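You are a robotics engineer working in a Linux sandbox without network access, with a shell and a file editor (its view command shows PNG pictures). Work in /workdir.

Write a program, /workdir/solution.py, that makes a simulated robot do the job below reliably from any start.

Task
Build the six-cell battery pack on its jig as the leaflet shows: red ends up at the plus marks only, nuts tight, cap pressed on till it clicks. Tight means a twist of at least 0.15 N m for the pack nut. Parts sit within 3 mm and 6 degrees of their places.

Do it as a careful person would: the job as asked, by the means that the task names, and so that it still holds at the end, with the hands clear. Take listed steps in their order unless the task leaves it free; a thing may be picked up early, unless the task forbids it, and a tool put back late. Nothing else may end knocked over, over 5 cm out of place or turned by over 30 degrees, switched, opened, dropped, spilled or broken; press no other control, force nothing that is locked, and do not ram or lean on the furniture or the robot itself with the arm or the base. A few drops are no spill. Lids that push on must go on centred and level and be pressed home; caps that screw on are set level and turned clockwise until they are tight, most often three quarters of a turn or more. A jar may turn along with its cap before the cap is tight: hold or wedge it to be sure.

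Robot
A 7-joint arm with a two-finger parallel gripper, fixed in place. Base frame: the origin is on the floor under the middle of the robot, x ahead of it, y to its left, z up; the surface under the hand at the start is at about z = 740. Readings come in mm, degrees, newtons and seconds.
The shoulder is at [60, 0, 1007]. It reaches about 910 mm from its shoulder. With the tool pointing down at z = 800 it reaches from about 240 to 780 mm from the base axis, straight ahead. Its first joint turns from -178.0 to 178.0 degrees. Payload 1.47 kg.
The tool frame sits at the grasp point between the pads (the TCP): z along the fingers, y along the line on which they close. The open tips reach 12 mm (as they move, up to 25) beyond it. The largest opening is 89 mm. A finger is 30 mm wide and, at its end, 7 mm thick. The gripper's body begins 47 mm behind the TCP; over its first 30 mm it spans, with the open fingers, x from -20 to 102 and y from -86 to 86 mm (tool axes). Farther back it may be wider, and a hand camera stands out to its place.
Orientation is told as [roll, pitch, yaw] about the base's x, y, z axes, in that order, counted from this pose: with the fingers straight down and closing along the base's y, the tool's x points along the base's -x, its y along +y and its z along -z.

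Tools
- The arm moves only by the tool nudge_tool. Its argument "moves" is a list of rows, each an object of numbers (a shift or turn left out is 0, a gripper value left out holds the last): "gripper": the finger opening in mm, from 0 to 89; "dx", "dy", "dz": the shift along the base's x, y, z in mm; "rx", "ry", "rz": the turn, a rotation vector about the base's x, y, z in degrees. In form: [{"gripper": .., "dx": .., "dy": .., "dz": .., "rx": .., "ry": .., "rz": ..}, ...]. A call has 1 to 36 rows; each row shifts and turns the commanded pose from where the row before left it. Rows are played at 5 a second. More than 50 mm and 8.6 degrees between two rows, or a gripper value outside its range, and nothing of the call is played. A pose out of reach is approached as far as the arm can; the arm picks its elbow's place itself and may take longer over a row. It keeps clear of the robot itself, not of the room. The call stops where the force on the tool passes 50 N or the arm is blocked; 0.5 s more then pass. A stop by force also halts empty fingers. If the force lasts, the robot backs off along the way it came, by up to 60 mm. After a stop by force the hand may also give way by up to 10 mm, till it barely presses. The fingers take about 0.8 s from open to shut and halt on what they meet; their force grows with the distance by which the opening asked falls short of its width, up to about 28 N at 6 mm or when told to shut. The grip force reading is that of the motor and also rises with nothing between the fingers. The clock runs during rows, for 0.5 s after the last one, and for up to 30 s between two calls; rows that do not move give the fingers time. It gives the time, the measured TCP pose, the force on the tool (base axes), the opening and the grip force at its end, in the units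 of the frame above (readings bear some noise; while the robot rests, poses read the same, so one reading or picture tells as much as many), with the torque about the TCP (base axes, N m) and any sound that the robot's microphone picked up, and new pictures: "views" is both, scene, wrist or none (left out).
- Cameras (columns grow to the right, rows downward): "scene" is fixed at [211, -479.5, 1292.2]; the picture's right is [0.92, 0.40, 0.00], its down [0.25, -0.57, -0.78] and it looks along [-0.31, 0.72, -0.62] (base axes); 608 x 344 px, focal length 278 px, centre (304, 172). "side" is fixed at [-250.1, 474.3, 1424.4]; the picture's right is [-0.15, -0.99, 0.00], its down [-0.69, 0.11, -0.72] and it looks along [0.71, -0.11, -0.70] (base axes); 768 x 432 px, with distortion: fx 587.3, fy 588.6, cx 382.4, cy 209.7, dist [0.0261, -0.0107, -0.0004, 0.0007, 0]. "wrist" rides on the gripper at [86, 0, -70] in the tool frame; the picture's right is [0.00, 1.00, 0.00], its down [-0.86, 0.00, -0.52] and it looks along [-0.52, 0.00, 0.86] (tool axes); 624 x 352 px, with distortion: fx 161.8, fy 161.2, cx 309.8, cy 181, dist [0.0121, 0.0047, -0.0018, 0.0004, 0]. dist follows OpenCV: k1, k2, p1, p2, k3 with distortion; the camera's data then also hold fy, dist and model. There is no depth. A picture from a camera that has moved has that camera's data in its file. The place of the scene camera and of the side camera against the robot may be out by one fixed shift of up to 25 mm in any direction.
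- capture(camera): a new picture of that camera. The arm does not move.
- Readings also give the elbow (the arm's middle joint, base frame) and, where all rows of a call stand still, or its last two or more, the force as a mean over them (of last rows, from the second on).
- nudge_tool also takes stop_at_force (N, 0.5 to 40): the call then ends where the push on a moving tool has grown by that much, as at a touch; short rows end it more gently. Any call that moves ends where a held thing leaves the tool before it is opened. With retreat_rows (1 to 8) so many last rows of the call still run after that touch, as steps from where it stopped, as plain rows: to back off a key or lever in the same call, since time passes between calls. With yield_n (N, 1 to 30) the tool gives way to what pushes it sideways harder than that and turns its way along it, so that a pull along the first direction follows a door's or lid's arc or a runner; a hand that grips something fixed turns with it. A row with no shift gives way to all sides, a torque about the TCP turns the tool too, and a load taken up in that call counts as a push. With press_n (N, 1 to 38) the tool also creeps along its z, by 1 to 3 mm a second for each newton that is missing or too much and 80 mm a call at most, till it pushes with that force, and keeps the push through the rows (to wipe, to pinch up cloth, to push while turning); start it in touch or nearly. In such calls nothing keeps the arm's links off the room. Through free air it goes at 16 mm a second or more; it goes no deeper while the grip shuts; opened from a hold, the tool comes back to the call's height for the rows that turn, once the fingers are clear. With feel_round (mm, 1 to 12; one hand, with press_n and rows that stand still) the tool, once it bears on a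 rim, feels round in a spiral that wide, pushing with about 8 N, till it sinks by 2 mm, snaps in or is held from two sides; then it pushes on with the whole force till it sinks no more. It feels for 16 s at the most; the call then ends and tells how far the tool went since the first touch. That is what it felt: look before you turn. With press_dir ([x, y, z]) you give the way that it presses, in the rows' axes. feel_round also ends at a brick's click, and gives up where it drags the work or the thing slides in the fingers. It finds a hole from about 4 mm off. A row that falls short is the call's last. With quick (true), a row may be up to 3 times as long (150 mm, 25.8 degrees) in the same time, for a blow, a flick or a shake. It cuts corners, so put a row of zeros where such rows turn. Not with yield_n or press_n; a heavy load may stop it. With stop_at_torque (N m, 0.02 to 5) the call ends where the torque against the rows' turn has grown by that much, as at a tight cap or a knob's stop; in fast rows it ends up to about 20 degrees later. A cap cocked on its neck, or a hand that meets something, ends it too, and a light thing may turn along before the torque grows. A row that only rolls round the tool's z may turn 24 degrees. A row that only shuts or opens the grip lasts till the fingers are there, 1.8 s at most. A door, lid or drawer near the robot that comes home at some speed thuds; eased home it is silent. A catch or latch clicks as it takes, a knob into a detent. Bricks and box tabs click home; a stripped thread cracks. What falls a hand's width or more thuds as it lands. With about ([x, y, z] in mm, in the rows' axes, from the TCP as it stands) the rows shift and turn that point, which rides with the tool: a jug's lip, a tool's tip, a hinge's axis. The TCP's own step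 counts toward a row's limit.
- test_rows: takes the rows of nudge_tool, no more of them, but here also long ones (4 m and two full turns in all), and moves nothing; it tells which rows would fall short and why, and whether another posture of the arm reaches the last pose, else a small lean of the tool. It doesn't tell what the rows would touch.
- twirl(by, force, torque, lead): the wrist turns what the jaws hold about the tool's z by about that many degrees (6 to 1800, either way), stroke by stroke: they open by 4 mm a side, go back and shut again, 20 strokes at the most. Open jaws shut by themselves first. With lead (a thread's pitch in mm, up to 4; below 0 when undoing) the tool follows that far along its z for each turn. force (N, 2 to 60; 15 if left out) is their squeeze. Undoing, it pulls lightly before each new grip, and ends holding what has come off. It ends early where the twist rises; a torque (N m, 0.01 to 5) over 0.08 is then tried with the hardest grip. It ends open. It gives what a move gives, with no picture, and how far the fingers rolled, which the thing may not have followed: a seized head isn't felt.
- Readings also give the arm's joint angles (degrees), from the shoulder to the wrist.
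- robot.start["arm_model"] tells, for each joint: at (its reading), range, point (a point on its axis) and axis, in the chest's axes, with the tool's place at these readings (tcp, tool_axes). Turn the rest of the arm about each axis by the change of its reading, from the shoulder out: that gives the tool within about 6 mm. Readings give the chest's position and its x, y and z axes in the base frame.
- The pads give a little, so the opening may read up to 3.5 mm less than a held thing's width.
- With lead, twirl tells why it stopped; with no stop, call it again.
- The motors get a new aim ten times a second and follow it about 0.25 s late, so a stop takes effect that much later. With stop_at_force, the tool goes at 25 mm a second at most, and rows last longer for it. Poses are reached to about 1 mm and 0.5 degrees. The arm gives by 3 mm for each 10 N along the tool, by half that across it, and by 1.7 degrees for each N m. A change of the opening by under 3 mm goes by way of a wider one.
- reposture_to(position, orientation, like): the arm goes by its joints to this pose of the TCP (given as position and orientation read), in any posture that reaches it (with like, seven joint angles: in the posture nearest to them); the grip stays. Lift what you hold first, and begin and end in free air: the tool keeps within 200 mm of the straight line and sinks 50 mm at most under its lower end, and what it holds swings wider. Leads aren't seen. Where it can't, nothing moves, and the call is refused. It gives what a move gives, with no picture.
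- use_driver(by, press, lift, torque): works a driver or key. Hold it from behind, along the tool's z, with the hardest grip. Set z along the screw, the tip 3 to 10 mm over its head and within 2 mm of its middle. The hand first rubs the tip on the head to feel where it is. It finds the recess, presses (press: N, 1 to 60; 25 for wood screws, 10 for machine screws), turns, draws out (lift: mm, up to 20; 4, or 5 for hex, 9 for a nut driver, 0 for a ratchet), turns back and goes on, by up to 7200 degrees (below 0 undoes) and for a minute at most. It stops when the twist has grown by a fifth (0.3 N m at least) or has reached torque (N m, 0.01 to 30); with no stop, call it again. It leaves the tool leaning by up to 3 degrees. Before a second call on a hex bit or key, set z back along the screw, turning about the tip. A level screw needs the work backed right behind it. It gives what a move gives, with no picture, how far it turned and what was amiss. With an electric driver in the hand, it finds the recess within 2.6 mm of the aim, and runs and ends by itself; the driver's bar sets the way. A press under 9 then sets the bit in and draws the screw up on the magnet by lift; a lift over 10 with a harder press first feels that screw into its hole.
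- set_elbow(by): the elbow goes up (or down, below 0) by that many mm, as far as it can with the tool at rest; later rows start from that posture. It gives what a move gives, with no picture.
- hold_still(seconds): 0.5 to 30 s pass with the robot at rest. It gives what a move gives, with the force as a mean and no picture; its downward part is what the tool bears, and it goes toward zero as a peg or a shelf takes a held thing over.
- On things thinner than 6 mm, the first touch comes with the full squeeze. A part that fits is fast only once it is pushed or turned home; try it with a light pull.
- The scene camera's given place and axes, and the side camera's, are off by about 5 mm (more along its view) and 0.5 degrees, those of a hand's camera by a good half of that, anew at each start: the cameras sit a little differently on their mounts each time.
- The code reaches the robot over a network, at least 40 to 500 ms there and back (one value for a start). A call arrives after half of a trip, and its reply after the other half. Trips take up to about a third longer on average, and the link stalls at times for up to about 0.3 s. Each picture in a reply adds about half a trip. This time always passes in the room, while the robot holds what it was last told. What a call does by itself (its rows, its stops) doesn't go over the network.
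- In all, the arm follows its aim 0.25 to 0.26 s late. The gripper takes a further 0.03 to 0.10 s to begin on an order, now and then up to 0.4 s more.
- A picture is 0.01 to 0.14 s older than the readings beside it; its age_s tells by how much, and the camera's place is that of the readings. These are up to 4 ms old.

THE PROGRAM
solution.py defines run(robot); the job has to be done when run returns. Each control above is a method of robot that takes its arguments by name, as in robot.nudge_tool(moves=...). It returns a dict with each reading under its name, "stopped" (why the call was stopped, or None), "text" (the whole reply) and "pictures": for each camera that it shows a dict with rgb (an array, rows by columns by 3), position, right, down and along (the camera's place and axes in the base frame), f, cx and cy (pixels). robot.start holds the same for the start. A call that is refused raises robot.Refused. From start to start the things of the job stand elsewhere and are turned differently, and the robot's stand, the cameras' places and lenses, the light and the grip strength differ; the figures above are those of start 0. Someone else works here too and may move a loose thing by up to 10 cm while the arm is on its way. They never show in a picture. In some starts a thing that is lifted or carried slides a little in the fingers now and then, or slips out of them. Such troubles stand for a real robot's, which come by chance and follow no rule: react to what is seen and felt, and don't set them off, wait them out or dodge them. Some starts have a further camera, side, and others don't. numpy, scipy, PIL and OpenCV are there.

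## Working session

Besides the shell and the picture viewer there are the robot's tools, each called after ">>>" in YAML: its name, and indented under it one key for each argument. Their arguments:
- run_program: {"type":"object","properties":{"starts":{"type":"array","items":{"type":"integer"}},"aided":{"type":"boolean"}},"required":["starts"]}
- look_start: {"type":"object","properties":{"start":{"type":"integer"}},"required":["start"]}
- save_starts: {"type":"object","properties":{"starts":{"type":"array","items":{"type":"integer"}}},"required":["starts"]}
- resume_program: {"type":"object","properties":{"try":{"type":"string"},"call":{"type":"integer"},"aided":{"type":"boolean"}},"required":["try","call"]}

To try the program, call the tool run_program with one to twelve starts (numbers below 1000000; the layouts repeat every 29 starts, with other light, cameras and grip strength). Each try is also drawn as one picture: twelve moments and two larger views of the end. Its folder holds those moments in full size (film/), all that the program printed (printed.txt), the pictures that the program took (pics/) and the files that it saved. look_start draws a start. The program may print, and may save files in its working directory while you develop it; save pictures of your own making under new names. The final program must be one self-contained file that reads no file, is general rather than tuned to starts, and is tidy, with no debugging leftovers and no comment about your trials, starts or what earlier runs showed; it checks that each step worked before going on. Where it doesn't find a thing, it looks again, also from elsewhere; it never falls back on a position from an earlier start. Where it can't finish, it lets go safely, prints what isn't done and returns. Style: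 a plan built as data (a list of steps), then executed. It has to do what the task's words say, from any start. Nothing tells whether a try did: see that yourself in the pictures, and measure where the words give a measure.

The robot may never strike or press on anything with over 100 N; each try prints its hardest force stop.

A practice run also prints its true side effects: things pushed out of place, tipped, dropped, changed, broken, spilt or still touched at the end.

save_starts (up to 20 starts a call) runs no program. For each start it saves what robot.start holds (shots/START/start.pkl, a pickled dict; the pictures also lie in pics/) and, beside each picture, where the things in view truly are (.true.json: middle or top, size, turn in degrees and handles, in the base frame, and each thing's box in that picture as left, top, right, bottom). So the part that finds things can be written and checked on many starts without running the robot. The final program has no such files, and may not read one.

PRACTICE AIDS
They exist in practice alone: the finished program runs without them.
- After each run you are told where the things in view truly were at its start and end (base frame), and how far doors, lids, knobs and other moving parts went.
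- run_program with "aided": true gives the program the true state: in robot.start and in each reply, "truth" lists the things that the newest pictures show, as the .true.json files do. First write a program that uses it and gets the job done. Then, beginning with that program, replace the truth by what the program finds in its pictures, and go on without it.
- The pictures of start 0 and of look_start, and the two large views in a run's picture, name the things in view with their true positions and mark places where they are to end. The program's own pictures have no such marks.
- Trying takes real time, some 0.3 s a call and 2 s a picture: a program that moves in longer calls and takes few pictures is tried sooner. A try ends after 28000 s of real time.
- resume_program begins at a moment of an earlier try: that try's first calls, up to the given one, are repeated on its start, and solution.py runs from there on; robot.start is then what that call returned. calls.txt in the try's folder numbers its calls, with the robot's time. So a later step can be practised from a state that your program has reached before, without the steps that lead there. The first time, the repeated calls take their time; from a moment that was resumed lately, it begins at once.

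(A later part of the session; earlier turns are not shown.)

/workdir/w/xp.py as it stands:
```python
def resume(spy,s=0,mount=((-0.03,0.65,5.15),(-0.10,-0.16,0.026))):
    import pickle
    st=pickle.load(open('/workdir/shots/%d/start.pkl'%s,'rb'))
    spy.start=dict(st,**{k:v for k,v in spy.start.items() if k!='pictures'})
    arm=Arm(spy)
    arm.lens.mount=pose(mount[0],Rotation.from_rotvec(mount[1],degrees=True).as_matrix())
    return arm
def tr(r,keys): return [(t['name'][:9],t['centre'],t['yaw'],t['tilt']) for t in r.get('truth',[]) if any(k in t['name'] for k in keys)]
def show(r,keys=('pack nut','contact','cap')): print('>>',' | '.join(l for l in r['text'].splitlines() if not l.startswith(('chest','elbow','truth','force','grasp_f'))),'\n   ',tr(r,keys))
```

```bash
cd /workdir; wc -l src/*.py; cat w/mk.sh; cat w/rs.sh; cat w/b1.py; ls runs | tail -20
```

```text
   174 src/a_geom.py
   394 src/b_shapes.py
   280 src/c_photo.py
   244 src/c_search.py
   198 src/d_arm.py
    79 src/e_bench.py
   164 src/f_mover.py
   211 src/g_scout.py
   207 src/h_handler.py
   276 src/i_builder.py
  2227 total
#!/bin/bash
cat /workdir/src/*.py /workdir/w/hook.py /workdir/w/xp.py /workdir/w/$1 > /workdir/solution.py
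#!/bin/bash
# rs.sh RUN CALL [python statement run after restoring]  -> solution.py that resumes the plan from the step open at CALL
cd /workdir/w; cat ../src/*.py hook.py xp.py b1.py > ../solution.py
cat >> ../solution.py <<EOF
RESUME=('$1',$2)
def tweak(B):
    ${3:-pass}
EOF
class Noted(Builder):
    def log(s,what,*a):
        spy=s.arm.robot; r=s.arm.reading; f=lambda v,n=1:np.round(np.array(v,float),n).tolist()
        last=next((q for _,q in spy.log[::-1] if q.get('truth')),{})
        if what=='step': spy.tag=a[0]; m='=== '+a[0]; s.dump()
        elif what=='examine': m='examine %s at %s: '%(a[0].shape.name,f(a[1].middle,0))+' ; '.join('%.2f/%.2f %s %s'%(o.score,o.likeness,f(o.middle,0),versus(o,last)) for o in a[2][:2])
        elif what=='standoff': m='standoff %.2f/%.0f'%a[1:]
        elif what=='gripped': m='gripped w %.1f F %s'%(s.arm.opening,r['force'])
        elif what=='move':
            mv=a[1]
            m='move none' if mv is None else 'move cost %.1f grasp %.1f open %.0f tilt %.0f>%.0f blockers %s goal %s'%(mv.cost,mv.grasp.cost,mv.grasp.opening,angle((a[0].T@mv.grasp.hold)[:3,2],-Z),angle((mv.goal@mv.grasp.hold)[:3,2],-Z),[b.shape.name for b in mv.blockers],f(mv.goal[:3,3],0))
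        elif what=='hold':
            ax=s.arm.tool[:3,:3]; m='hold %.2f>%.2f d %s r %s w %.1f truth %s'%(a[2],a[3]-0.15,f(ax.T@(apply(a[0].T,s.grasp.point)-apply(a[1],s.grasp.point))),f(ax.T@rotvec(a[0].T[:3,:3]@a[1][:3,:3].T)),s.arm.opening,versus(a[0],last))
        elif what=='lower': m='lower err %s F %s'%(f(s.arm.tool[:3,3]-a[1][:3,3]),r['force'])
        elif what=='sits': m='sits %.2f off %.1f lean %.1f %s'%(a[0].score,a[1],a[2],versus(a[0],last))
        elif what=='pack': m='pack %s %s'%(desc(a[0]),f(a[1],2))
        elif what=='twirl': m='twirl %s %s z %.1f %s'%(a[0].get('fingers rolled'),a[0]['stopped'],r['position'][2],[t['centre'] for t in last.get('truth',[]) if 'pack nut' in t['name']])
        elif what=='press': m='press %s F %s z %.1f heard %s'%(a[0],r.get('mean force',r['force']),r['position'][2],s.arm.heard)
        else: m=what+' '+' '.join(str(f(v,2)) if not isinstance(v,str) else v for v in a)
        s.notes.write('#%d t%.0f %s\n'%(len(spy.log)-1,r['time_s'],m)); s.notes.flush()
    def dump(s):
        b=s.bench; idx=lambda th:b.things.index(th)
        s.states[len(s.arm.robot.log)-1]=_pickle.dumps(dict(things=[(t.shape.name,t.T,t.score,t.placed,t.doubtful) for t in b.things],missing=[(t.shape.name,t.T) for t in b.missing],clutter=b.clutter,bare=(b.bare,b.corner,b.step),mount=s.arm.lens.mount,marks=s.marks,turned=s.turned,parts={k:idx(v) for k,v in s.parts.items() if v in b.things},step=s.arm.robot.tag))
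def experiment(spy):
    import builtins,time
    R=globals().get('RESUME')
    if R:
        first=_pickle.load(open('/workdir/runs/%s/log.pkl'%R[0],'rb'))[0][1]
        spy.start=dict(first,**{k:v for k,v in spy.start.items() if k!='pictures'})
    B=Noted(spy)
    if R:
        S=_pickle.load(open('/workdir/runs/%s/states.pkl'%R[0],'rb')); st=_pickle.loads(S[max(k for k in S if k<=R[1])])
        SH={s.name:s for s in (JIG,STAND,TRAY,PEGBOARD,HOLDER,CELL,SPACER,BOARD,NUT,CAP)}; b=B.bench
        for n,T,sc,pl,d in st['things']:
            t=Thing(SH[n],T); t.score,t.placed,t.doubtful=sc,pl,d; b.things.append(t)
        b.jig=b.things[0]; b.missing=[Thing(SH[n],T) for n,T in st['missing']]; b.clutter=st['clutter']; b.bare,b.corner,b.step=st['bare']
        B.arm.lens.mount=st['mount']; B.marks,B.turned=st['marks'],st['turned']; B.parts={k:b.things[i] for k,i in st['parts'].items()}
        del PLAN[:[p.text for p in PLAN].index(st['step'])]
        tweak(B)
    B.notes=open('notes.txt','w'); B.states={}
    def p(*a): builtins.print(*a); B.log('!!',*map(str,a))
    globals()['print']=p
    try: build(B)
    finally:
        _pickle.dump(B.states,open('states.pkl','wb')); B.log('cpu',time.process_time())
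017_start9
018_start14
018_start19
018_start5
018_start7
019_start14
019_start19
019_start5
020_start34
021_start0
022_start0
023_start14
023_start19
023_start26
023_start5
024_start5
025_start14
025_start3
025_start34
025_start7
```

```bash
cd /workdir; cat src/a_geom.py src/b_shapes.py
```

```text
import functools
import itertools
import re
from collections import namedtuple

import cv2
import numpy as np
from scipy import ndimage
from scipy.spatial import ConvexHull, KDTree
from scipy.spatial.transform import Rotation

X, Y, Z = np.eye(3)
TABLE = 740.0
BASE_RADIUS = 160.0


# ---------------------------------------------------------------- geometry

def unit(v):
    v = np.asarray(v, float)
    return v / np.maximum(np.linalg.norm(v, axis=-1, keepdims=True), 1e-9)


def spin(axis, degrees):
    return cv2.Rodrigues(unit(axis) * np.radians(degrees))[0]


def rotvec(R):
    """The rotation vector of R, in degrees."""
    return Rotation.from_matrix(R).as_rotvec(degrees=True)


def pose(p=(0, 0, 0), R=None):
    T = np.eye(4)
    T[:3, 3] = p
    if R is not None:
        T[:3, :3] = R
    return T


def inverse(T):
    return pose(-T[:3, :3].T @ T[:3, 3], T[:3, :3].T)


def apply(T, points):
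    return np.asarray(points, float) @ T[:3, :3].T + T[:3, 3]


def shifted(T, by):
    return pose(T[:3, 3] + by, T[:3, :3])


def twisted(T, twist):
    """T shifted by twist[:3] and turned about its own origin by twist[3:] (radians)."""
    return pose(T[:3, 3] + twist[:3], cv2.Rodrigues(np.array(twist[3:], float))[0] @ T[:3, :3])


def gap(A, B):
    """Distance (mm) and angle (degrees) between two poses."""
    cosine = (np.trace(A[:3, :3].T @ B[:3, :3]) - 1) / 2
    return np.linalg.norm(A[:3, 3] - B[:3, 3]), np.degrees(np.arccos(np.clip(cosine, -1, 1)))


def blend(A, B, share):
    return twisted(A, share * np.r_[B[:3, 3] - A[:3, 3], np.radians(rotvec(B[:3, :3] @ A[:3, :3].T))])


def angle(a, b):
    return np.degrees(np.arccos(np.clip(unit(a) @ unit(b), -1, 1)))


def swing(a, b):
    """The least rotation that takes direction a to direction b."""
    axis = np.cross(a, b)
    if np.linalg.norm(axis) < 1e-9:
        axis = np.cross(a, X if abs(unit(a)[0]) < 0.9 else Y)
    return spin(axis, angle(a, b))


def heading(v):
    return np.degrees(np.arctan2(v[1], v[0]))


def wrap(degrees):
    return (degrees + 180) % 360 - 180


def level(p, yaw=0.0):
    return pose(p, spin(Z, yaw))


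def tilt_of(T):
    return angle(T[:3, 2], Z)


class Solids:
    """Boxes and cylinders (round about their own z), for lines of sight and clearances."""

    def __init__(self, items=()):
        self.items = list(items)
        self.frames = np.array([item[0] for item in self.items]).reshape(-1, 4, 4)
        self.half = np.array([item[1] for item in self.items], float).reshape(-1, 3)
        self.round = np.array([item[2] for item in self.items], bool)

    def __add__(self, other):
        return Solids(self.items + other.items)

    def at(self, T):
        return Solids((T @ frame, half, is_round) for frame, half, is_round in self.items)

    def bounds(self, T=np.eye(4)):
        """The lowest and the highest corner of a box round them all, when carried by T."""
        frames = T @ self.frames
        reach = (np.abs(frames[:, :3, :3]) @ self.half[..., None])[..., 0]
        return (frames[:, :3, 3] - reach).min(0), (frames[:, :3, 3] + reach).max(0)

    def corners(self):
        signs = np.array(list(itertools.product((-1, 1), repeat=3)))
        return np.concatenate([apply(frame, signs * half) for frame, half, _ in self.items])

    def local(self, points):
        return (points[None] - self.frames[:, None, :3, 3]) @ self.frames[:, :3, :3]

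    def distances(self, points):
        """Signed distances, solids by points."""
        q = self.local(points)
        d = np.abs(q) - self.half[:, None]
        r = self.round
        d[r, :, 0] = np.hypot(q[r, :, 0], q[r, :, 1]) - self.half[r, :1]
        d[r, :, 1] = -1e3
        return np.sqrt((np.maximum(d, 0) ** 2).sum(2)) + np.minimum(d.max(2), 0)

    def clearance(self, points):
        return self.distances(points).min(0, initial=np.inf)

    def hide(self, eye, points, grow=-0.3):
        """Which points are hidden from the eye."""
        if not self.items:
            return np.zeros(len(points), bool)
        o = self.local(eye[None])
        d = self.local(points) - o
        d[np.abs(d) < 1e-9] = 1e-9
        half = np.maximum(self.half + grow, 0.01)[:, None]
        t0, t1 = (-half - o) / d, (half - o) / d
        enter, leave = np.minimum(t0, t1).max(2), np.maximum(t0, t1).min(2)
        r = self.round
        a = (d[r, :, :2] ** 2).sum(2)
        b = (d[r, :, :2] * o[r, :, :2]).sum(2)
        c = (o[r, :, :2] ** 2).sum(2) - half[r, :, 0] ** 2
        root = np.sqrt(np.maximum(b * b - a * c, 0))
        enter[r] = np.maximum(enter[r], (-b - root) / a)
        leave[r] = np.minimum(leave[r], (-b + root) / a)
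        return ((enter < leave) & (enter < 1) & (leave > 0)).any(0)

    def skin(self, step):
        """Points spread over the surfaces."""
        points = []
        for frame, half, is_round in self.items:
            axes = [np.linspace(-1, 1, int(np.ceil(2 * h / step)) + 1) for h in half]
            q = np.stack(np.meshgrid(*axes), -1).reshape(-1, 3)
            q = q[np.abs(q).max(1) > 0.999]
            if is_round:
                q[:, :2] = unit(q[:, :2]) * np.abs(q[:, :2]).max(1, keepdims=True)
            points.append(apply(frame, q * half))
        return np.concatenate(points)


def block(xs, ys, zs):
    bounds = np.array([xs, ys, zs], float)
    return pose(bounds.mean(1)), np.abs(bounds[:, 1] - bounds[:, 0]) / 2, False


def drum(x, y, radius, zs):
    return pose((x, y, np.mean(zs))), (radius, radius, abs(zs[1] - zs[0]) / 2), True


# ---------------------------------------------------------------- the parts

COLOURS = ("red", "orange", "yellow", "green", "blue", "black", "metal", "card", "bench", "any", "dot")


class Shape:
    """What a part looks like: solids, sampled edges and coloured spots, in its own frame."""

    def __init__(self, name, step, twins=(0,), ups=(Z,), slack=2.0, leans=(), gloss=0.0):
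        """twins: turns about z that look alike; ups: its axes that may point up at rest, to within slack degrees;
        leans: rolls about x at which it may be let go, to tip over."""
        self.leans = [spin(X, -roll) @ Z for roll in leans]
        self.name, self.step, self.gloss = name, step, gloss
        self.twins, self.ups, self.slack = [level((0, 0, 0), yaw) for yaw in twins], np.array(ups), slack
        self.round = len(twins) > 2
        self.parts, self.rods = [], []
        self.edge_rows, self.spot_rows = [], []
        self.probes, self.stances, self.grips = [], [], []

    def edge(self, p, tangent, inward, normal, colour, weight):
        """One point of a face's rim; inward points over the face."""
        self.edge_rows.append(np.r_[p, tangent, inward, normal, COLOURS.index(colour), weight])

    def spot(self, p, normal, colour):
        self.spot_rows.append(np.r_[p, normal, COLOURS.index(colour)])

    def probe(self, colours, weight, points):
        """Points that show one of the colours from all sides or, with a weight below 0, that don't."""
        self.probes += [(colour, weight, np.array(points, float)) for colour in colours.split()]

    def grip(self, point, across, width, bites, cost=0.0, rough=False):
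        """Fingers may close across the point; bites tells how far past it their tips may go, and at what cost.

        A rough grip is good only for setting the part down in a handier way.
        """
        self.grips.append((np.array(point, float), across, width, bites, cost, rough))

    def stance(self, rolls, span=360, step=15, heights=(0, 7), axis=X):
        """Ways to lie, one family for each roll about the axis: facing any way, on something of these heights."""
        skin = Solids(self.parts).skin(8.0)
        for roll in rolls:
            family = []
            for yaw, height in grid(range(0, span, step), heights):
                R = spin(Z, yaw) @ spin(axis, roll)
                low, high = (skin @ R.T).min(0), (skin @ R.T).max(0)
                family.append(pose((*-(low + high)[:2] / 2, height - low[2]), R))
            self.stances.append(family)

    def polygon(self, corners, normal, colour, weight=1.0, sides=None):
        corners = np.array(corners, float)
        for i in range(len(corners)) if sides is None else sides:
            a, b = corners[i - 1], corners[i]
            tangent = unit(b - a)
            inward = np.cross(normal, tangent)
            inward *= np.sign(inward @ (corners.mean(0) - a))
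            n = max(1, round(np.linalg.norm(b - a) / self.step))
            for t in (np.arange(n) + 0.8) / (n + 0.6):
                self.edge(a + t * (b - a), tangent, inward, normal, colour, weight)

    def patch(self, xs, ys, z, colour, weight=1.0):
        corners = [(xs[0], ys[0], z), (xs[1], ys[0], z), (xs[1], ys[1], z), (xs[0], ys[1], z)]
        self.polygon(corners, Z, colour, weight)

    def circle(self, x, y, z, radius, colour, weight=1.0, hole=False, up=1):
        n = max(10, round(2 * np.pi * radius / self.step))
        for a in np.arange(n) * 2 * np.pi / n:
            out = np.array([np.cos(a), np.sin(a), 0])
            self.edge(np.array([x, y, z]) + radius * out, np.cross(Z, out), out if hole else -out, up * Z, colour, weight)

    def hoop(self, z, radius, up, colour, weight):
        """The end of a cylinder's wall; up tells which end."""
        n = max(10, round(2 * np.pi * radius / self.step))
        for a in np.arange(n) * 2 * np.pi / n:
            out = np.array([np.cos(a), np.sin(a), 0])
            self.edge(z * Z + radius * out, np.cross(Z, out), -up * Z, out, colour, weight)

    def box(self, xs, ys, zs, colour, weight=1.0, foot=0.0):
        """A block with the rim of its top; foot is the weight of its other edges."""
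        self.parts.append(block(xs, ys, zs))
        self.patch(xs, ys, zs[1], colour, weight)
        ring = [(xs[0], ys[0]), (xs[1], ys[0]), (xs[1], ys[1]), (xs[0], ys[1])]
        for a, b, normal in zip(ring, ring[1:] + ring[:1], (-Y, X, Y, -X)):
            if foot:
                face = [(*a, zs[1]), (*a, zs[0]), (*b, zs[0]), (*b, zs[1])]
                self.polygon(face, normal, colour, foot, sides=(1, 2, 3))

    def guide(self, out, inner, outer, span):
        """One of the jig's blue guides, chamfered on its inner side."""
        along = np.abs(np.cross(Z, out))
        section = [(inner, JIG_TOP), (inner, 16.5), (inner + 2.0, 20.0), (outer, 20.0), (outer, JIG_TOP)]
        ends = [np.array([out * d + along * s + Z * z for d, z in section]) for s in sorted(span)]
        self.parts.append(block(*zip(np.min(ends, (0, 1)), np.max(ends, (0, 1)) - Z)))
        self.polygon(ends[0], -along, "blue", sides=(1, 4))
        self.polygon(ends[1], along, "blue", sides=(1, 4))
        for i, normal, sides in ((0, -out, (0, 1, 3)), (1, unit(Z - 1.7 * out), (1, 3)), (2, Z, (1, 2, 3)), (3, out, (1, 2, 3))):
            self.polygon([ends[0][i], ends[0][i + 1], ends[1][i + 1], ends[1][i]], normal, "blue", sides=sides)
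        for t in (0.3, 0.7):
            self.spot(t * ends[0][2] + (1 - t) * ends[1][2], Z, "blue")

    def rod(self, x, y, radius, zs, colour, weight=1.0):
        """A cylinder, seen by its outline."""
        self.parts.append(drum(x, y, radius, zs))
        n = max(2, round((zs[1] - zs[0]) / self.step))
        for t in (np.arange(n) + 0.5) / n:
            self.rods.append((x, y, zs[0] + t * (zs[1] - zs[0]), radius, COLOURS.index(colour), weight))

    def done(self):
        self.solids = Solids(self.parts)
        self.skin = self.solids.skin(5.0)
        self.edges = np.array(self.edge_rows)
        self.spots = np.array(self.spot_rows)
        self.rods = np.array(self.rods).reshape(-1, 6)
        self.middle = (self.skin.min(0) + self.skin.max(0)) / 2
        self.radius = np.linalg.norm(self.skin - self.middle, axis=1).max()
        self.extent = np.ptp(self.skin, axis=0)
        self.corners = self.skin[ConvexHull(self.skin).vertices]
        self.small, self.long = self.radius < 20, self.radius > 50
        self.freedom = 1.2 / np.hypot(np.roll(self.extent, 1), np.roll(self.extent, 2))
        return self

    def outline(self, eye):
        """Edge rows that face an eye given in the part's frame."""
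        sight = unit(eye - self.edges[:, :3])
        rows = [self.edges[(sight * self.edges[:, 9:12]).sum(1) > 0.12]]
        if len(self.rods):
            axis, radius = self.rods[:, :3], self.rods[:, 3:4]
            to_eye = (eye - axis) * (1, 1, 0)
            span = np.linalg.norm(to_eye, axis=1, keepdims=True)
            facing = unit(to_eye)
            cosine = np.minimum(radius / np.maximum(span, 1e-6), 1)
            seen = (span[:, 0] - radius[:, 0]) > 0.12 * np.abs(eye[2] - axis[:, 2])
            for side in (-1, 1):
                out = facing * cosine + side * np.cross(Z, facing) * np.sqrt(1 - cosine ** 2)
                rows.append(np.c_[axis + radius * out, np.tile(Z, (len(out), 1)), -out, out, self.rods[:, 4:]][seen])
        return np.concatenate(rows)


SLOTS = (-60.0, -36.0, -12.0, 12.0, 36.0, 60.0)
POSTS = (-82.0, 82.0)
JIG_TOP, HOLDER_TOP, SLOT_FLOOR, SHOULDER, POST_TOP = 8.0, 26.2, 4.0, 62.0, 87.0
CELL_RADIUS = 10.3
BOARD_TOP, PLUG_TOP, CAP_TOP = 2.8, 16.5, 15.6
NUT_RADIUS, NUT_TOP, NUT_COLLAR = 11.8, 13.0, 4.0
EITHER_WAY, ANY_WAY = (0, 180), range(0, 360, 15)


def grid(*axes):
    return list(itertools.product(*axes))


def frame_round(x, y, zs):
    """Points on a level rectangle with these half sides."""
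    xs, ys = (np.linspace(-h, h, max(2, round(h / 6)) + 2)[1:-1] for h in (x, y))
    return grid(xs, (-y, y), zs), grid((-x, x), ys, zs)


def ring(radius, zs):
    return [spin(Z, a) @ (radius, 0, z) for a, z in grid(range(0, 360, 45), zs)]


def make_jig():
    s = Shape("jig", 4.0)
    s.box((-112.6, 112.6), (-34.5, 34.5), (0, JIG_TOP), "metal", 0.5)
    for end in (-1, 1):
        s.guide(end * X, 93.5, 99.5, (-12, 12))
        for side in (-1, 1):
            s.guide(side * Y, 15.5, 20.5, (71 * end, 89 * end))
    s.polygon([(-12.5, -23, JIG_TOP), (12.5, -23, JIG_TOP), (0, -33, JIG_TOP)], Z, "yellow", 1.5)
    for x, y in ((-3, -26), (3, -26), (0, -28)):
        s.spot((x, y, JIG_TOP), Z, "yellow")
    for x, y in itertools.product((-50, -25, 25, 50), (-26, 26)):
        s.spot((x, y, JIG_TOP), Z, "metal")
    s.probe("metal", 1.0, grid(range(-60, 61, 15), (-28, -10, 10, 28), [7]) + grid((-106, 106), (-20, 0, 20), [7]))
    s.probe("blue", 1.0, grid((-96, 96), (-6, 0, 6), [14]) + grid((-84, -76, 76, 84), (-18, 18), [14]))
    s.probe("yellow", 0.3, grid((-3, 3), [-26], [JIG_TOP]))
    for points in frame_round(121, 43, [4]):
        s.probe("metal", -0.4, points)
    s.stance([0], 360, 6, [0])
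    return s.done()


def make_plate(name, x, y, top):
    s = Shape(name, 5.0, EITHER_WAY)
    s.box((-x, x), (-y, y), (0, top), "card", 1.0, 0.3)
    inner = grid(np.linspace(8 - x, x - 8, 5), np.linspace(8 - y, y - 8, 5), [top])
    for point in inner:
        s.spot(point, Z, "card")
    s.probe("card", 1.0, inner)
    for points in frame_round(x + 8, y + 8, [top]):
        s.probe("card", -0.5, points)
    s.stance([0], 180, 6, [0])
    return s


def make_stand():
    s = make_plate("cell stand", 44, 70, 20)
    for x, y in grid((-26, 26), (-52, 0, 52)):
        s.circle(x, y, 20, 11.2, "any", hole=True)
    return s.done()


def make_tray():
    s = make_plate("parts tray", 105, 55, 6)
    for x, y in grid((-87, 87), (-31, 31)):
        s.box((x - 4, x + 4), (y - 11, y + 11), (6, 15), "any", 0.5)
    s.probe("orange blue", 0.8, grid((-60, -30, 0, 30, 60), (-31, 0, 31), [12]))
    return s.done()


def make_pegboard():
    s = make_plate("nut tray", 28, 85, 6)
    s.parts += [drum(0, y, 2.0, (6, 15)) for y in (-57, 0, 57)]
    return s.done()


def make_holder():
    s = Shape("holder", 4.0, ups=(Z, Y, -Y), leans=(15, -15))
    s.box((-93, 93), (-15, 15), (0, HOLDER_TOP), "black", 1.0, 0.3)
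    for x in SLOTS:
        s.circle(x, 0, HOLDER_TOP, 11.6, "any", 0.5, hole=True)
        for side in (-1, 1):
            s.spot((x + 12, 11 * side, HOLDER_TOP), Z, "black")
            s.spot((x - 12, 11 * side, HOLDER_TOP), Z, "black")
            s.spot((x + 12, 15 * side, 12), side * Y, "black")
    for x in POSTS:
        s.rod(x, 0, 4.8, (HOLDER_TOP, SHOULDER), "any", 0.3)
        s.rod(x, 0, 2.5, (SHOULDER, POST_TOP), "any", 1.0)
    s.probe("black", 1.0, grid(range(-88, 89, 11), (-10, 10), (5, 21)))
    s.probe("metal", 0.15, grid(POSTS, [0], (40, 50, 60, 70)))
    for points in frame_round(99, 21, (8, 22)):
        s.probe("black", -0.4, points)
    s.stance([0, 90, -90], 180, 6, [2])
    for x in (0, -24, 24):
        s.grip((x, 0, 13), Y, 30, {9: 0, 5: 1, -1: 3}, abs(x) / 8)
    for x in POSTS:
        s.grip((x, 0, 48), X, 9.6, {3: 0, 0: 2}, 6.0, rough=True)
    return s.done()


def make_cell():
    """Its z points to the red end; the origin is in the middle."""
    s = Shape("cell", 3.0, ANY_WAY, (Z, Y, -Z), 10.0)
    s.rod(0, 0, CELL_RADIUS, (-35, 21), "green")
    s.rod(0, 0, CELL_RADIUS, (21, 34), "red")
    s.circle(0, 0, 34, CELL_RADIUS, "red")
    s.circle(0, 0, 35, 4.0, "any", 0.5)
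    s.circle(0, 0, -35, CELL_RADIUS, "any", 0.7, up=-1)
    s.circle(0, 0, -35, 8.0, "any", 0.7, up=-1)
    for a in range(0, 360, 45):
        out = spin(Z, a) @ X
        for z, colour in ((-29, "green"), (-15, "green"), (0, "green"), (14, "green"), (28, "red")):
            s.spot(out * CELL_RADIUS + z * Z, out, colour)
        s.spot(out * 7.5 + 34 * Z, Z, "red")
        s.spot(out * 4.0 - 35 * Z, -Z, "metal")
    s.probe("green", 0.6, ring(6, (-22, -10, 2, 14)))
    s.probe("green red metal", 0.5, ring(5, (-28, -14, 0, 14, 28)))
    s.probe("green red metal", -0.5, ring(16, (-28, -14, 0, 14, 28)))
    s.probe("red", 0.3, ring(7, [31]))
    s.probe("metal", 0.3, ring(4, [-35]))
    s.probe("green", -0.3, ring(5, (-43, 29)))
    s.stance([0, 180], 1, heights=(0, 5, 12))
    s.stance([90])
    for z in (-20, 20):
        s.grip((0, 0, z), X, 21, {18: 0, 10: 1, 6: 2, 2: 4})
    s.grip((0, 0, 0), Z, 70, {6: 0, 2: 4}, 6.0, rough=True)
    return s.done()


def make_spacer():
    s = Shape("spacer", 4.0, EITHER_WAY, (Z, Y, -Y), leans=(55, -55))
    s.box((-93, 93), (-15, 15), (0, 10), "orange", 0.7, 0.5)
    for x in SLOTS:
        s.circle(x, 0, 10, 10.9, "orange", hole=True)
        for dx, y in itertools.product((-12, 12), (-10, 10)):
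            s.spot((x + dx, y, 10), Z, "orange")
    for x in POSTS:
        s.circle(x, 0, 10, 2.7, "orange", hole=True)
        for y in (-9, 9):
            s.spot((x * 1.05, y, 10), Z, "orange")
    s.probe("orange", 1.0, grid(range(-72, 73, 24), (-11, 11), [6]) + grid((-88, -78, 78, 88), (-9, 9), [6]))
    for points in frame_round(99, 21, [6]):
        s.probe("orange", -0.5, points)
    s.stance([0, 90], 180, 6, (2, 14))
    for x in (0, -24, 24):
        s.grip((x, 0, 5), Y, 30, {10: 0, 5: 1, 2.5: 3}, abs(x) / 8)
    s.grip((0, 0, 5), Z, 10, {0: 0, -5: 3}, 6.0, rough=True)
    return s.done()


def make_board():
    s = Shape("board", 3.0, ups=(Z, Y, -Y, -Z), leans=(50, -50, 135, -135))
    s.box((-93, 93), (-15, 15), (0, BOARD_TOP), "blue", 0.3)
    for xs, colour in (((-67, -57), "red"), ((-54, -18), "metal"), ((18, 54), "metal"), ((57, 67), "metal")):
        s.patch(xs, (-7, 7), BOARD_TOP, colour)
        for y in (-3, 0, 3):
            s.spot((np.mean(xs), y, BOARD_TOP), Z, colour)
    for x in POSTS:
        s.circle(x, 0, BOARD_TOP, 2.7, "blue", hole=True)
        for y in (-9, 9):
            s.spot((x, y, BOARD_TOP), Z, "blue")
            s.spot((x * 0.9, y, BOARD_TOP), Z, "blue")
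    s.box((-8, 8), (-4, 4), (BOARD_TOP, PLUG_TOP), "yellow", 1.0, 0.5)
    for normal in (Z, Y, -Y):
        s.spot((0, 0, 10) + normal * (0, 4, 7), normal, "yellow")
    s.probe("blue", 1.0, grid(range(-84, 85, 12), (-11, 11), [2]) + grid((-88, -74, 74, 88), (-5, 5), [2]))
    s.probe("yellow", 0.3, grid((-4, 0, 4), [0], (6, 12)))
    s.probe("red", 0.2, grid([-62], (-3, 3), [BOARD_TOP]))
    s.probe("metal", 0.2, grid((-46, -36, -26, 26, 36, 46, 62), [0], [BOARD_TOP]))
    for points in frame_round(99, 21, [2]):
        s.probe("blue", -0.4, points)
    s.stance([0, 35, -35, 140, -140], 360, 8, (2, 12))
    s.grip((0, 0, 10), Y, 8, {5: 0, 2: 2})
    s.grip((0, 0, 10), X, 16, {5: 0, 2: 2}, 4.0)
    for x in (-30, 30):
        s.grip((x, 0, 1.4), Z, BOARD_TOP, {-3: 0, -7: 3}, 6.0, rough=True)
        s.grip((x, 0, 1.4), Y, 30, {6: 0, 1: 3}, 6.0, rough=True)
    return s.done()


def make_nut():
    """It mirrors its surroundings, so its colour counts for little."""
    s = Shape("nut", 2.0, ANY_WAY, (Z, Y, -Z), 4.0, (40, 102, 107), 0.6)
    for radius, zs in ((NUT_RADIUS, (NUT_COLLAR, NUT_TOP)), (4.2, (0, NUT_COLLAR))):
        s.rod(0, 0, radius, zs, "any", 0.6)
        s.hoop(zs[0], radius, -1, "any", 0.4)
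        s.circle(0, 0, zs[0], radius - 0.2, "any", 0.8, up=-1)
    s.hoop(NUT_TOP, NUT_RADIUS, 1, "any", 0.4)
    s.circle(0, 0, NUT_TOP, NUT_RADIUS - 0.2, "any")
    s.circle(0, 0, NUT_TOP, 2.6, "any", 1.5, hole=True)
    s.circle(0, 0, 0, 2.6, "any", 1.0, hole=True, up=-1)
    for a in range(0, 360, 45):
        s.spot(spin(Z, a) @ X * 7 + NUT_TOP * Z, Z, "metal")
        s.spot(spin(Z, a) @ X * 9 + NUT_COLLAR * Z, -Z, "metal")
        s.spot(spin(Z, a) @ X * NUT_RADIUS + 9 * Z, spin(Z, a) @ X, "metal")
    s.probe("metal", 1.0, ring(7.5, [10]))
    s.probe("dot", 0.8, [(0, 0, NUT_TOP - 0.5)])
    s.probe("stray", 0.8, [(0, 0, 8)])
    s.probe("metal", -0.5, ring(17, [10]))
    s.probe("bench card", 0.15, ring(17, [10]))
    s.stance([0, 180], 1)
    s.stance([25, 50], step=30, heights=(0, 4))
    s.stance([90], heights=[0])
    s.grip((0, 0, 8.5), X, 23.5, {5.5: 0, 3.5: 1, 1.5: 4, -0.5: 12})
    s.grip((0, 0, 6.5), Z, NUT_TOP, {7: 0, 3: 3}, 6.0, rough=True)
    return s.done()


def make_cap():
    s = Shape("cap", 2.0, EITHER_WAY, (Z, Y, -Y, X, -X, -Z), 10.0, (25, -25, 120, -120))
    s.box((-10.8, 10.8), (-6.8, 6.8), (0, CAP_TOP), "red", 1.0, 1.0)
    s.polygon([(-10.8, -6.8, 0), (10.8, -6.8, 0), (10.8, 6.8, 0), (-10.8, 6.8, 0)], -Z, "red")
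    for normal in (X, -X, Y, -Y, Z, -Z):
        for a in (-1, 1):
            s.spot((0, 0, 8) + (normal + 0.4 * a * (1 - np.abs(normal))) * (11, 7, 8), normal, "red")
    s.probe("red", 1.0, grid((-8, 0, 8), (-4, 4), (4, 12)))
    for points in frame_round(15, 11, (4, 12)):
        s.probe("red", -0.5, points)
    s.stance([0, 90], 180)
    s.stance([90], 180, axis=Y)
    s.grip((0, 0, 8), Y, 13.8, {4.5: 0, 2.5: 1, 0: 4, -2.5: 12})
    s.grip((0, 0, 8), X, 21.8, {4.5: 0, 2.5: 1, 0: 4, -2.5: 12}, 2.0)
    s.grip((0, 0, 8), Z, CAP_TOP, {4: 0, 1: 3}, 6.0, rough=True)
    return s.done()


JIG, STAND, TRAY, PEGBOARD = make_jig(), make_stand(), make_tray(), make_pegboard()
HOLDER, CELL, SPACER, BOARD, NUT, CAP = make_holder(), make_cell(), make_spacer(), make_board(), make_nut(), make_cap()


def tip_reach(opening):
    """How far the finger tips stand beyond the TCP; they swing on 55 mm links."""
    return np.sqrt(55.0 ** 2 - (opening / 2 - 9.0) ** 2) - 29.8


def finger_solids(opening):
    y, z = opening / 2, tip_reach(opening)
    items = []
    for side in (-1, 1):
        for wide, ys, zs in ((15, (0, 8), (-10, 0)), (16, (0, 13), (-34, -10)), (16, (0, 25), (-52, -34)),
                             (14, (0, 42), (-100, -52))):
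            items.append(block((-wide, wide), side * (y + np.array(ys)), z + np.array(zs)))
    return Solids(items)


PALM = Solids([block((-21, 21), (-52, 52), (-77, -47)), block((-38, 38), (-55, 55), (-150, -77))])
HOUSING = Solids([block((-26, 26), (-57, 57), (-77, -43)), block((-44, 44), (-61, 61), (-150, -72)),
                  block((20, 109), (-22, 22), (-120, -50)), drum(0, 0, 55, (-300, -150))])


@functools.lru_cache(64)
def hand_solids(opening):
    return finger_solids(opening) + HOUSING
```

```bash
cd /workdir; cat src/d_arm.py src/e_bench.py
```

```text
# ---------------------------------------------------------------- the arm

TOOL_DOWN = np.diag([-1.0, 1.0, -1.0])
CAMERA = np.array([86.0, 0.0, -70.0])


class Trouble(Exception):
    """A step didn't go as intended."""


def hand_axes(bearing, pitch=0.0, roll=0.0):
    """Tool axes with the camera toward the bearing; pitch lifts the camera (31 makes it look straight down)."""
    return spin(Z, bearing + 180) @ spin(Y, pitch) @ spin(X, roll) @ TOOL_DOWN


class Kinematics:
    def __init__(self, start):
        model = start["arm_model"]
        chest = np.array(start["chest position"], float)
        self.at = np.array(model["at"], float)
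        self.range = np.array(model["range"], float)
        self.points = np.array(model["point"], float) + chest
        self.axes = unit(model["axis"])
        u, _, vt = np.linalg.svd(np.array(model["tool_axes"], float).T)
        self.tcp = pose(np.array(model["tcp"]) + chest, u @ vt)
        self.shoulder = self.points[0]
        self.cross = np.array([np.cross(np.eye(3), a) for a in self.axes])

    def forward(self, joints):
        """Tool poses, and the joints' points and axes, for rows of joint angles."""
        turns = np.radians(joints - self.at)
        R, p = np.tile(np.eye(3), (len(joints), 1, 1)), np.zeros((len(joints), 3))
        points, axes = [], []
        for i, K in enumerate(self.cross):
            points.append(R @ self.points[i] + p)
            axes.append(R @ self.axes[i])
            a = turns[:, i, None, None]
            R = R @ (np.eye(3) + np.sin(a) * K + (1 - np.cos(a)) * (K @ K))
            p = points[-1] - R @ self.points[i]
        return R @ self.tcp[:3, :3], R @ self.tcp[:3, 3] + p, np.stack(points, 1), np.stack(axes, 1)

    def bearing(self, p):
        return heading(p[:2] - self.shoulder[:2])

    def solve(self, poses):
        """Elbow-up joint angles for the poses, and how many degrees each has to spare (below 0: out of reach)."""
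        poses = np.array(poses).reshape(-1, 4, 4)
        wrist = poses[:, :3, 3] - 150 * poses[:, :3, 2] - self.shoulder
        joints = np.tile([0.0, 10.0, 0.0, 110.0, 0.0, 60.0, 0.0], (len(poses), 1))
        joints[:, 0] = np.degrees(np.arctan2(wrist[:, 1], wrist[:, 0]))
        joints[:, 6] = wrap(joints[:, 0] - np.degrees(np.arctan2(poses[:, 1, 0], poses[:, 0, 0])))
        free = [0, 1, 3, 4, 5, 6]
        for _ in range(25):
            R, p, points, axes = self.forward(joints)
            miss = np.c_[(poses[:, :3, 3] - p) / 300, Rotation.from_matrix(poses[:, :3, :3] @ R.transpose(0, 2, 1)).as_rotvec()]
            J = np.concatenate([np.cross(axes, p[:, None] - points) / 300, axes], 2)[:, free]
            step = np.linalg.solve(J @ J.transpose(0, 2, 1) + 1e-3 * np.eye(6), J @ miss[..., None])[..., 0]
            joints[:, free] += np.degrees(step / np.maximum(1, np.abs(step).max(1, keepdims=True) / 0.4))
        joints[:, 6] = wrap(joints[:, 6])
        spare = np.minimum(joints - self.range[:, 0], self.range[:, 1] - joints)
        spare[:, 1] = np.minimum(joints[:, 1] + 45, spare[:, 1])
        spare[:, 3] = np.minimum(joints[:, 3] - 25, spare[:, 3] + 3)
        spare[:, 6] -= 25
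        return joints, np.where(np.linalg.norm(miss, axis=1) < 0.004, spare.min(1), -90)

    def strain(self, poses):
        """A cost for each pose that grows toward the ends of the arm's reach."""
        joints, spare = self.solve(poses)
        return np.where(spare < 0, np.inf, (np.maximum(30 - spare, 0) / 10) ** 2 + np.abs(joints[:, 6]) / 150)

    def within_reach(self, poses):
        """The poses, each moved toward the shoulder or away from it if the arm needs that."""
        poses, steps = list(poses), sorted(range(-150, 121, 10), key=abs)
        for i in np.flatnonzero(self.solve(poses)[1] < 0):
            outward = unit((poses[i][:3, 3] - self.shoulder) * (1, 1, 0))
            tries = [shifted(poses[i], step * outward) for step in steps]
            poses[i] = tries[np.argmax(self.solve(tries)[1] > 0)]
        return poses

    def misplaced(self, joints, T):
        """Whether the arm is far from its elbow-up posture for this pose."""
        usual, spare = self.solve(T)
        return spare[0] < -5 or np.abs(usual[0] - joints)[[1, 3, 5]].max() > 45

    def split(self, T):
        """A tool pose as a lean (rotation vector) and a camera bearing counted from the outward direction."""
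        lean = swing(-Z, T[:3, 2])
        return rotvec(lean), wrap(heading(lean.T @ T[:3, 0]) - self.bearing(T[:3, 3]))

    def between(self, A, B, step=40.0, turn=7.5):
        """Poses from A to B, on an arc round the shoulder; the wrist turns the way that keeps off its stop."""
        ends = []
        for T in (A, B):
            lean, roll = self.split(T)
            ends.append(np.r_[np.linalg.norm((T[:3, 3] - self.shoulder)[:2]), T[2, 3], self.bearing(T[:3, 3]), roll, lean])
        change = ends[1] - ends[0]
        if abs(wrap(change[3])) < 20:
            change[3] = wrap(change[3])
        length = np.linalg.norm([*change[:2], np.radians(change[2]) * max(ends[0][0], ends[1][0])])
        n = np.ceil(max(1, length / step, (abs(change[2] + change[3]) + np.linalg.norm(change[4:])) / turn))
        poses = []
        for radius, z, bearing, roll, *lean in ends[0] + np.outer(np.arange(1, n + 1) / n, change):
            place = self.shoulder * (1, 1, 0) + spin(Z, bearing) @ (radius, 0, z)
            poses.append(pose(place, cv2.Rodrigues(np.radians(lean))[0] @ hand_axes(bearing + roll)))
        return poses


class Arm:
    """The robot's controls, with the pose last commanded kept beside the pose read."""

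    def __init__(self, robot):
        self.robot = robot
        self.reading = robot.start
        self.kinematics = Kinematics(robot.start)
        self.lens = Lens()
        self.aim, self.trust = self.tool, 1
        self.heard = ""

    @property
    def tool(self):
        R = Rotation.from_euler("xyz", self.reading["orientation"], degrees=True).as_matrix()
        return pose(self.reading["position"], R @ TOOL_DOWN)

    @property
    def opening(self):
        return self.reading["gripper_width"]

    @property
    def stopped(self):
        return self.reading.get("stopped") or "the pose is out of reach"

    def call(self, name, **arguments):
        try:
            reply = getattr(self.robot, name)(**arguments)
        except self.robot.Refused as refusal:
            raise Trouble(f"{name} was refused: {refusal}") from None
        if "position" in reply:
            self.reading = reply
        self.heard += str(reply.get("heard") or "")
        return reply

    def lose_aim(self):
        self.aim, self.trust = self.tool, 1

    def photo(self, reply=None):
        reply = reply or self.call("capture", camera="wrist")
        return Photo(reply["pictures"]["wrist"], self.tool, self.opening, self.lens)

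    def rows(self, poses):
        rows = []
        for A, B in zip([self.aim] + poses, poses):
            values = np.r_[B[:3, 3].round(1) - A[:3, 3].round(1), rotvec(B[:3, :3] @ A[:3, :3].T)]
            rows.append(dict(zip(("dx", "dy", "dz", "rx", "ry", "rz"), map(float, values.round(4)))))
        return rows

    def follow(self, poses, grip=None, **options):
        """Plays the poses in order; tells whether the last was reached without a stop."""
        legs, poses = zip([self.aim] + poses, poses), []
        for A, B in legs:
            n = int(np.ceil(max(np.divide(gap(A, B), (48, 8.2)))))
            poses += [blend(A, B, k / n) for k in range(1, n)] + [B]
        for first in range(0, len(poses), 36):
            part = poses[first:first + 36]
            rows = self.rows(part)
            if grip is not None:
                rows[0]["gripper"] = float(grip)
            reply = self.call("nudge_tool", moves=rows, **options)
            if reply["stopped"] or "out of reach" in reply["text"]:
                self.lose_aim()
                return False
            self.aim = part[-1]
        return True

    def line(self, target, step=40.0, rest=0, **options):
        return self.follow(self.kinematics.between(self.aim, target, step) + [target] * rest, **options)

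    def go(self, poses, grip=None):
        """A move through free air; where it ends tells how the commanded pose lies."""
        if not self.follow(poses, grip):
            raise Trouble(f"a move ended early: {self.stopped}")
        self.trust = min(self.trust + 1, 3)
        self.aim = blend(self.aim, self.tool, 1 / self.trust)

    def glide(self, target, step=40.0):
        self.go(self.kinematics.between(self.aim, target, step) + [target])

    def grip(self, opening, rows=1):
        self.call("nudge_tool", moves=[{"gripper": float(opening)}] * rows)
        return self.opening

    def reposture(self, T):
        """Goes to the pose by the joints, with the elbow up."""
        angles = Rotation.from_matrix(T[:3, :3] @ TOOL_DOWN).as_euler("xyz", degrees=True)
        self.call("reposture_to", position=T[:3, 3].tolist(), orientation=angles.tolist(),
                  like=self.kinematics.solve(T)[0][0].tolist())
        self.lose_aim()


# ---------------------------------------------------------------- what is on the bench

# Each shape, how many there are, and how many guesses of each stance to try when all the bench is searched.
KIT = ((HOLDER, 1, 3), (SPACER, 1, 2), (BOARD, 1, 2), (CELL, 6, 9), (STAND, 1, 4), (TRAY, 1, 4), (PEGBOARD, 1, 4),
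       (CAP, 1, 6), (NUT, 2, 14))
OPEN = 89.0
ZONE = 420.0


class Obstacles:
    """Surface points of the things about, and of the clutter, to keep a moving body away from."""

    def __init__(self, things, clutter):
        self.things, self.tests = things, 0
        clouds = [apply(thing.T, thing.shape.skin) for thing in things] + [clutter]
        self.points = np.concatenate(clouds)
        self.tree = KDTree(self.points)
        self.owner = np.repeat(np.arange(len(clouds)), [len(cloud) for cloud in clouds])

    def gaps(self, body, poses, limit=20.0):
        """The body's least distance, over the poses, to each thing, then to the clutter, then to the bench."""
        gaps = np.full(len(self.things) + 2, limit)
        for T in poses:
            self.tests += 1
            balls = self.tree.query_ball_point(apply(T, body.frames[:, :3, 3]), np.linalg.norm(body.half, axis=1) + limit)
            near = np.unique(np.concatenate(balls)).astype(int)
            np.minimum.at(gaps, self.owner[near], body.clearance((self.points[near] - T[:3, 3]) @ T[:3, :3]))
            gaps[-1] = min(gaps[-1], body.bounds(T)[0][2] - TABLE)
        return gaps


class Bench:
    """The things found so far, points on everything else that stands up, and the bare parts of the bench."""

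    def __init__(self):
        self.jig, self.things, self.missing = None, [], []
        self.clutter = np.zeros((0, 3))
        self.bare = self.corner = self.step = None

    def all(self, shape, placed=None):
        return [thing for thing in self.things if thing.shape is shape and placed in (None, thing.placed)]

    def others(self, *things):
        return [thing for thing in self.things if thing not in things]

    def obstacles(self, *without):
        return Obstacles(self.others(*without), self.clutter)

    def covers(self, thing):
        return np.linalg.norm(thing.middle - self.jig.middle) < ZONE

    def fence_in(self):
        """Takes the bench to be crowded beyond the zone that is surveyed."""
        fence = [spin(Z, a) @ (radius, 0, 75) for a, radius in grid(np.arange(0, 360, 1.5), ZONE + np.arange(50, 150, 30))]
        self.clutter = np.r_[self.clutter, self.jig.T[:3, 3] + fence]

    def add_clutter(self, points, photos):
        """Keeps the points that stand above the bench, where no photo shows the bench through them."""
        points = points[(points[:, 2] > TABLE + 12) & (points[:, 2] < TABLE + 320)]
        for photo in photos:
            pixels, seen = photo.shows(points)
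            points = points[~(seen & ndimage.minimum_filter(photo.mask("bench"), 3)[photo.index(pixels)])]
        cells, counts = np.unique((points / 8).round(), axis=0, return_counts=True)
        self.clutter = np.unique(np.r_[self.clutter, 8 * cells[counts > 2]], axis=0)

    def claim(self, thing, margin=16):
        """Drops the clutter that is part of a known thing."""
        self.clutter = self.clutter[thing.solids.clearance(self.clutter) > margin]

    def map_bare(self, hull):
        self.bare = ndimage.distance_transform_edt(np.pad(hull.share["bench"][:, :, 0] > 0.5, 1))[1:-1, 1:-1] * hull.step
        self.corner, self.step = hull.low[:2], hull.step

    def room(self, points):
        """How far the bench is bare round each point."""
        at = (points[..., :2] - self.corner) / self.step
        return ndimage.map_coordinates(self.bare, np.moveaxis(at, -1, 0), order=1)
```

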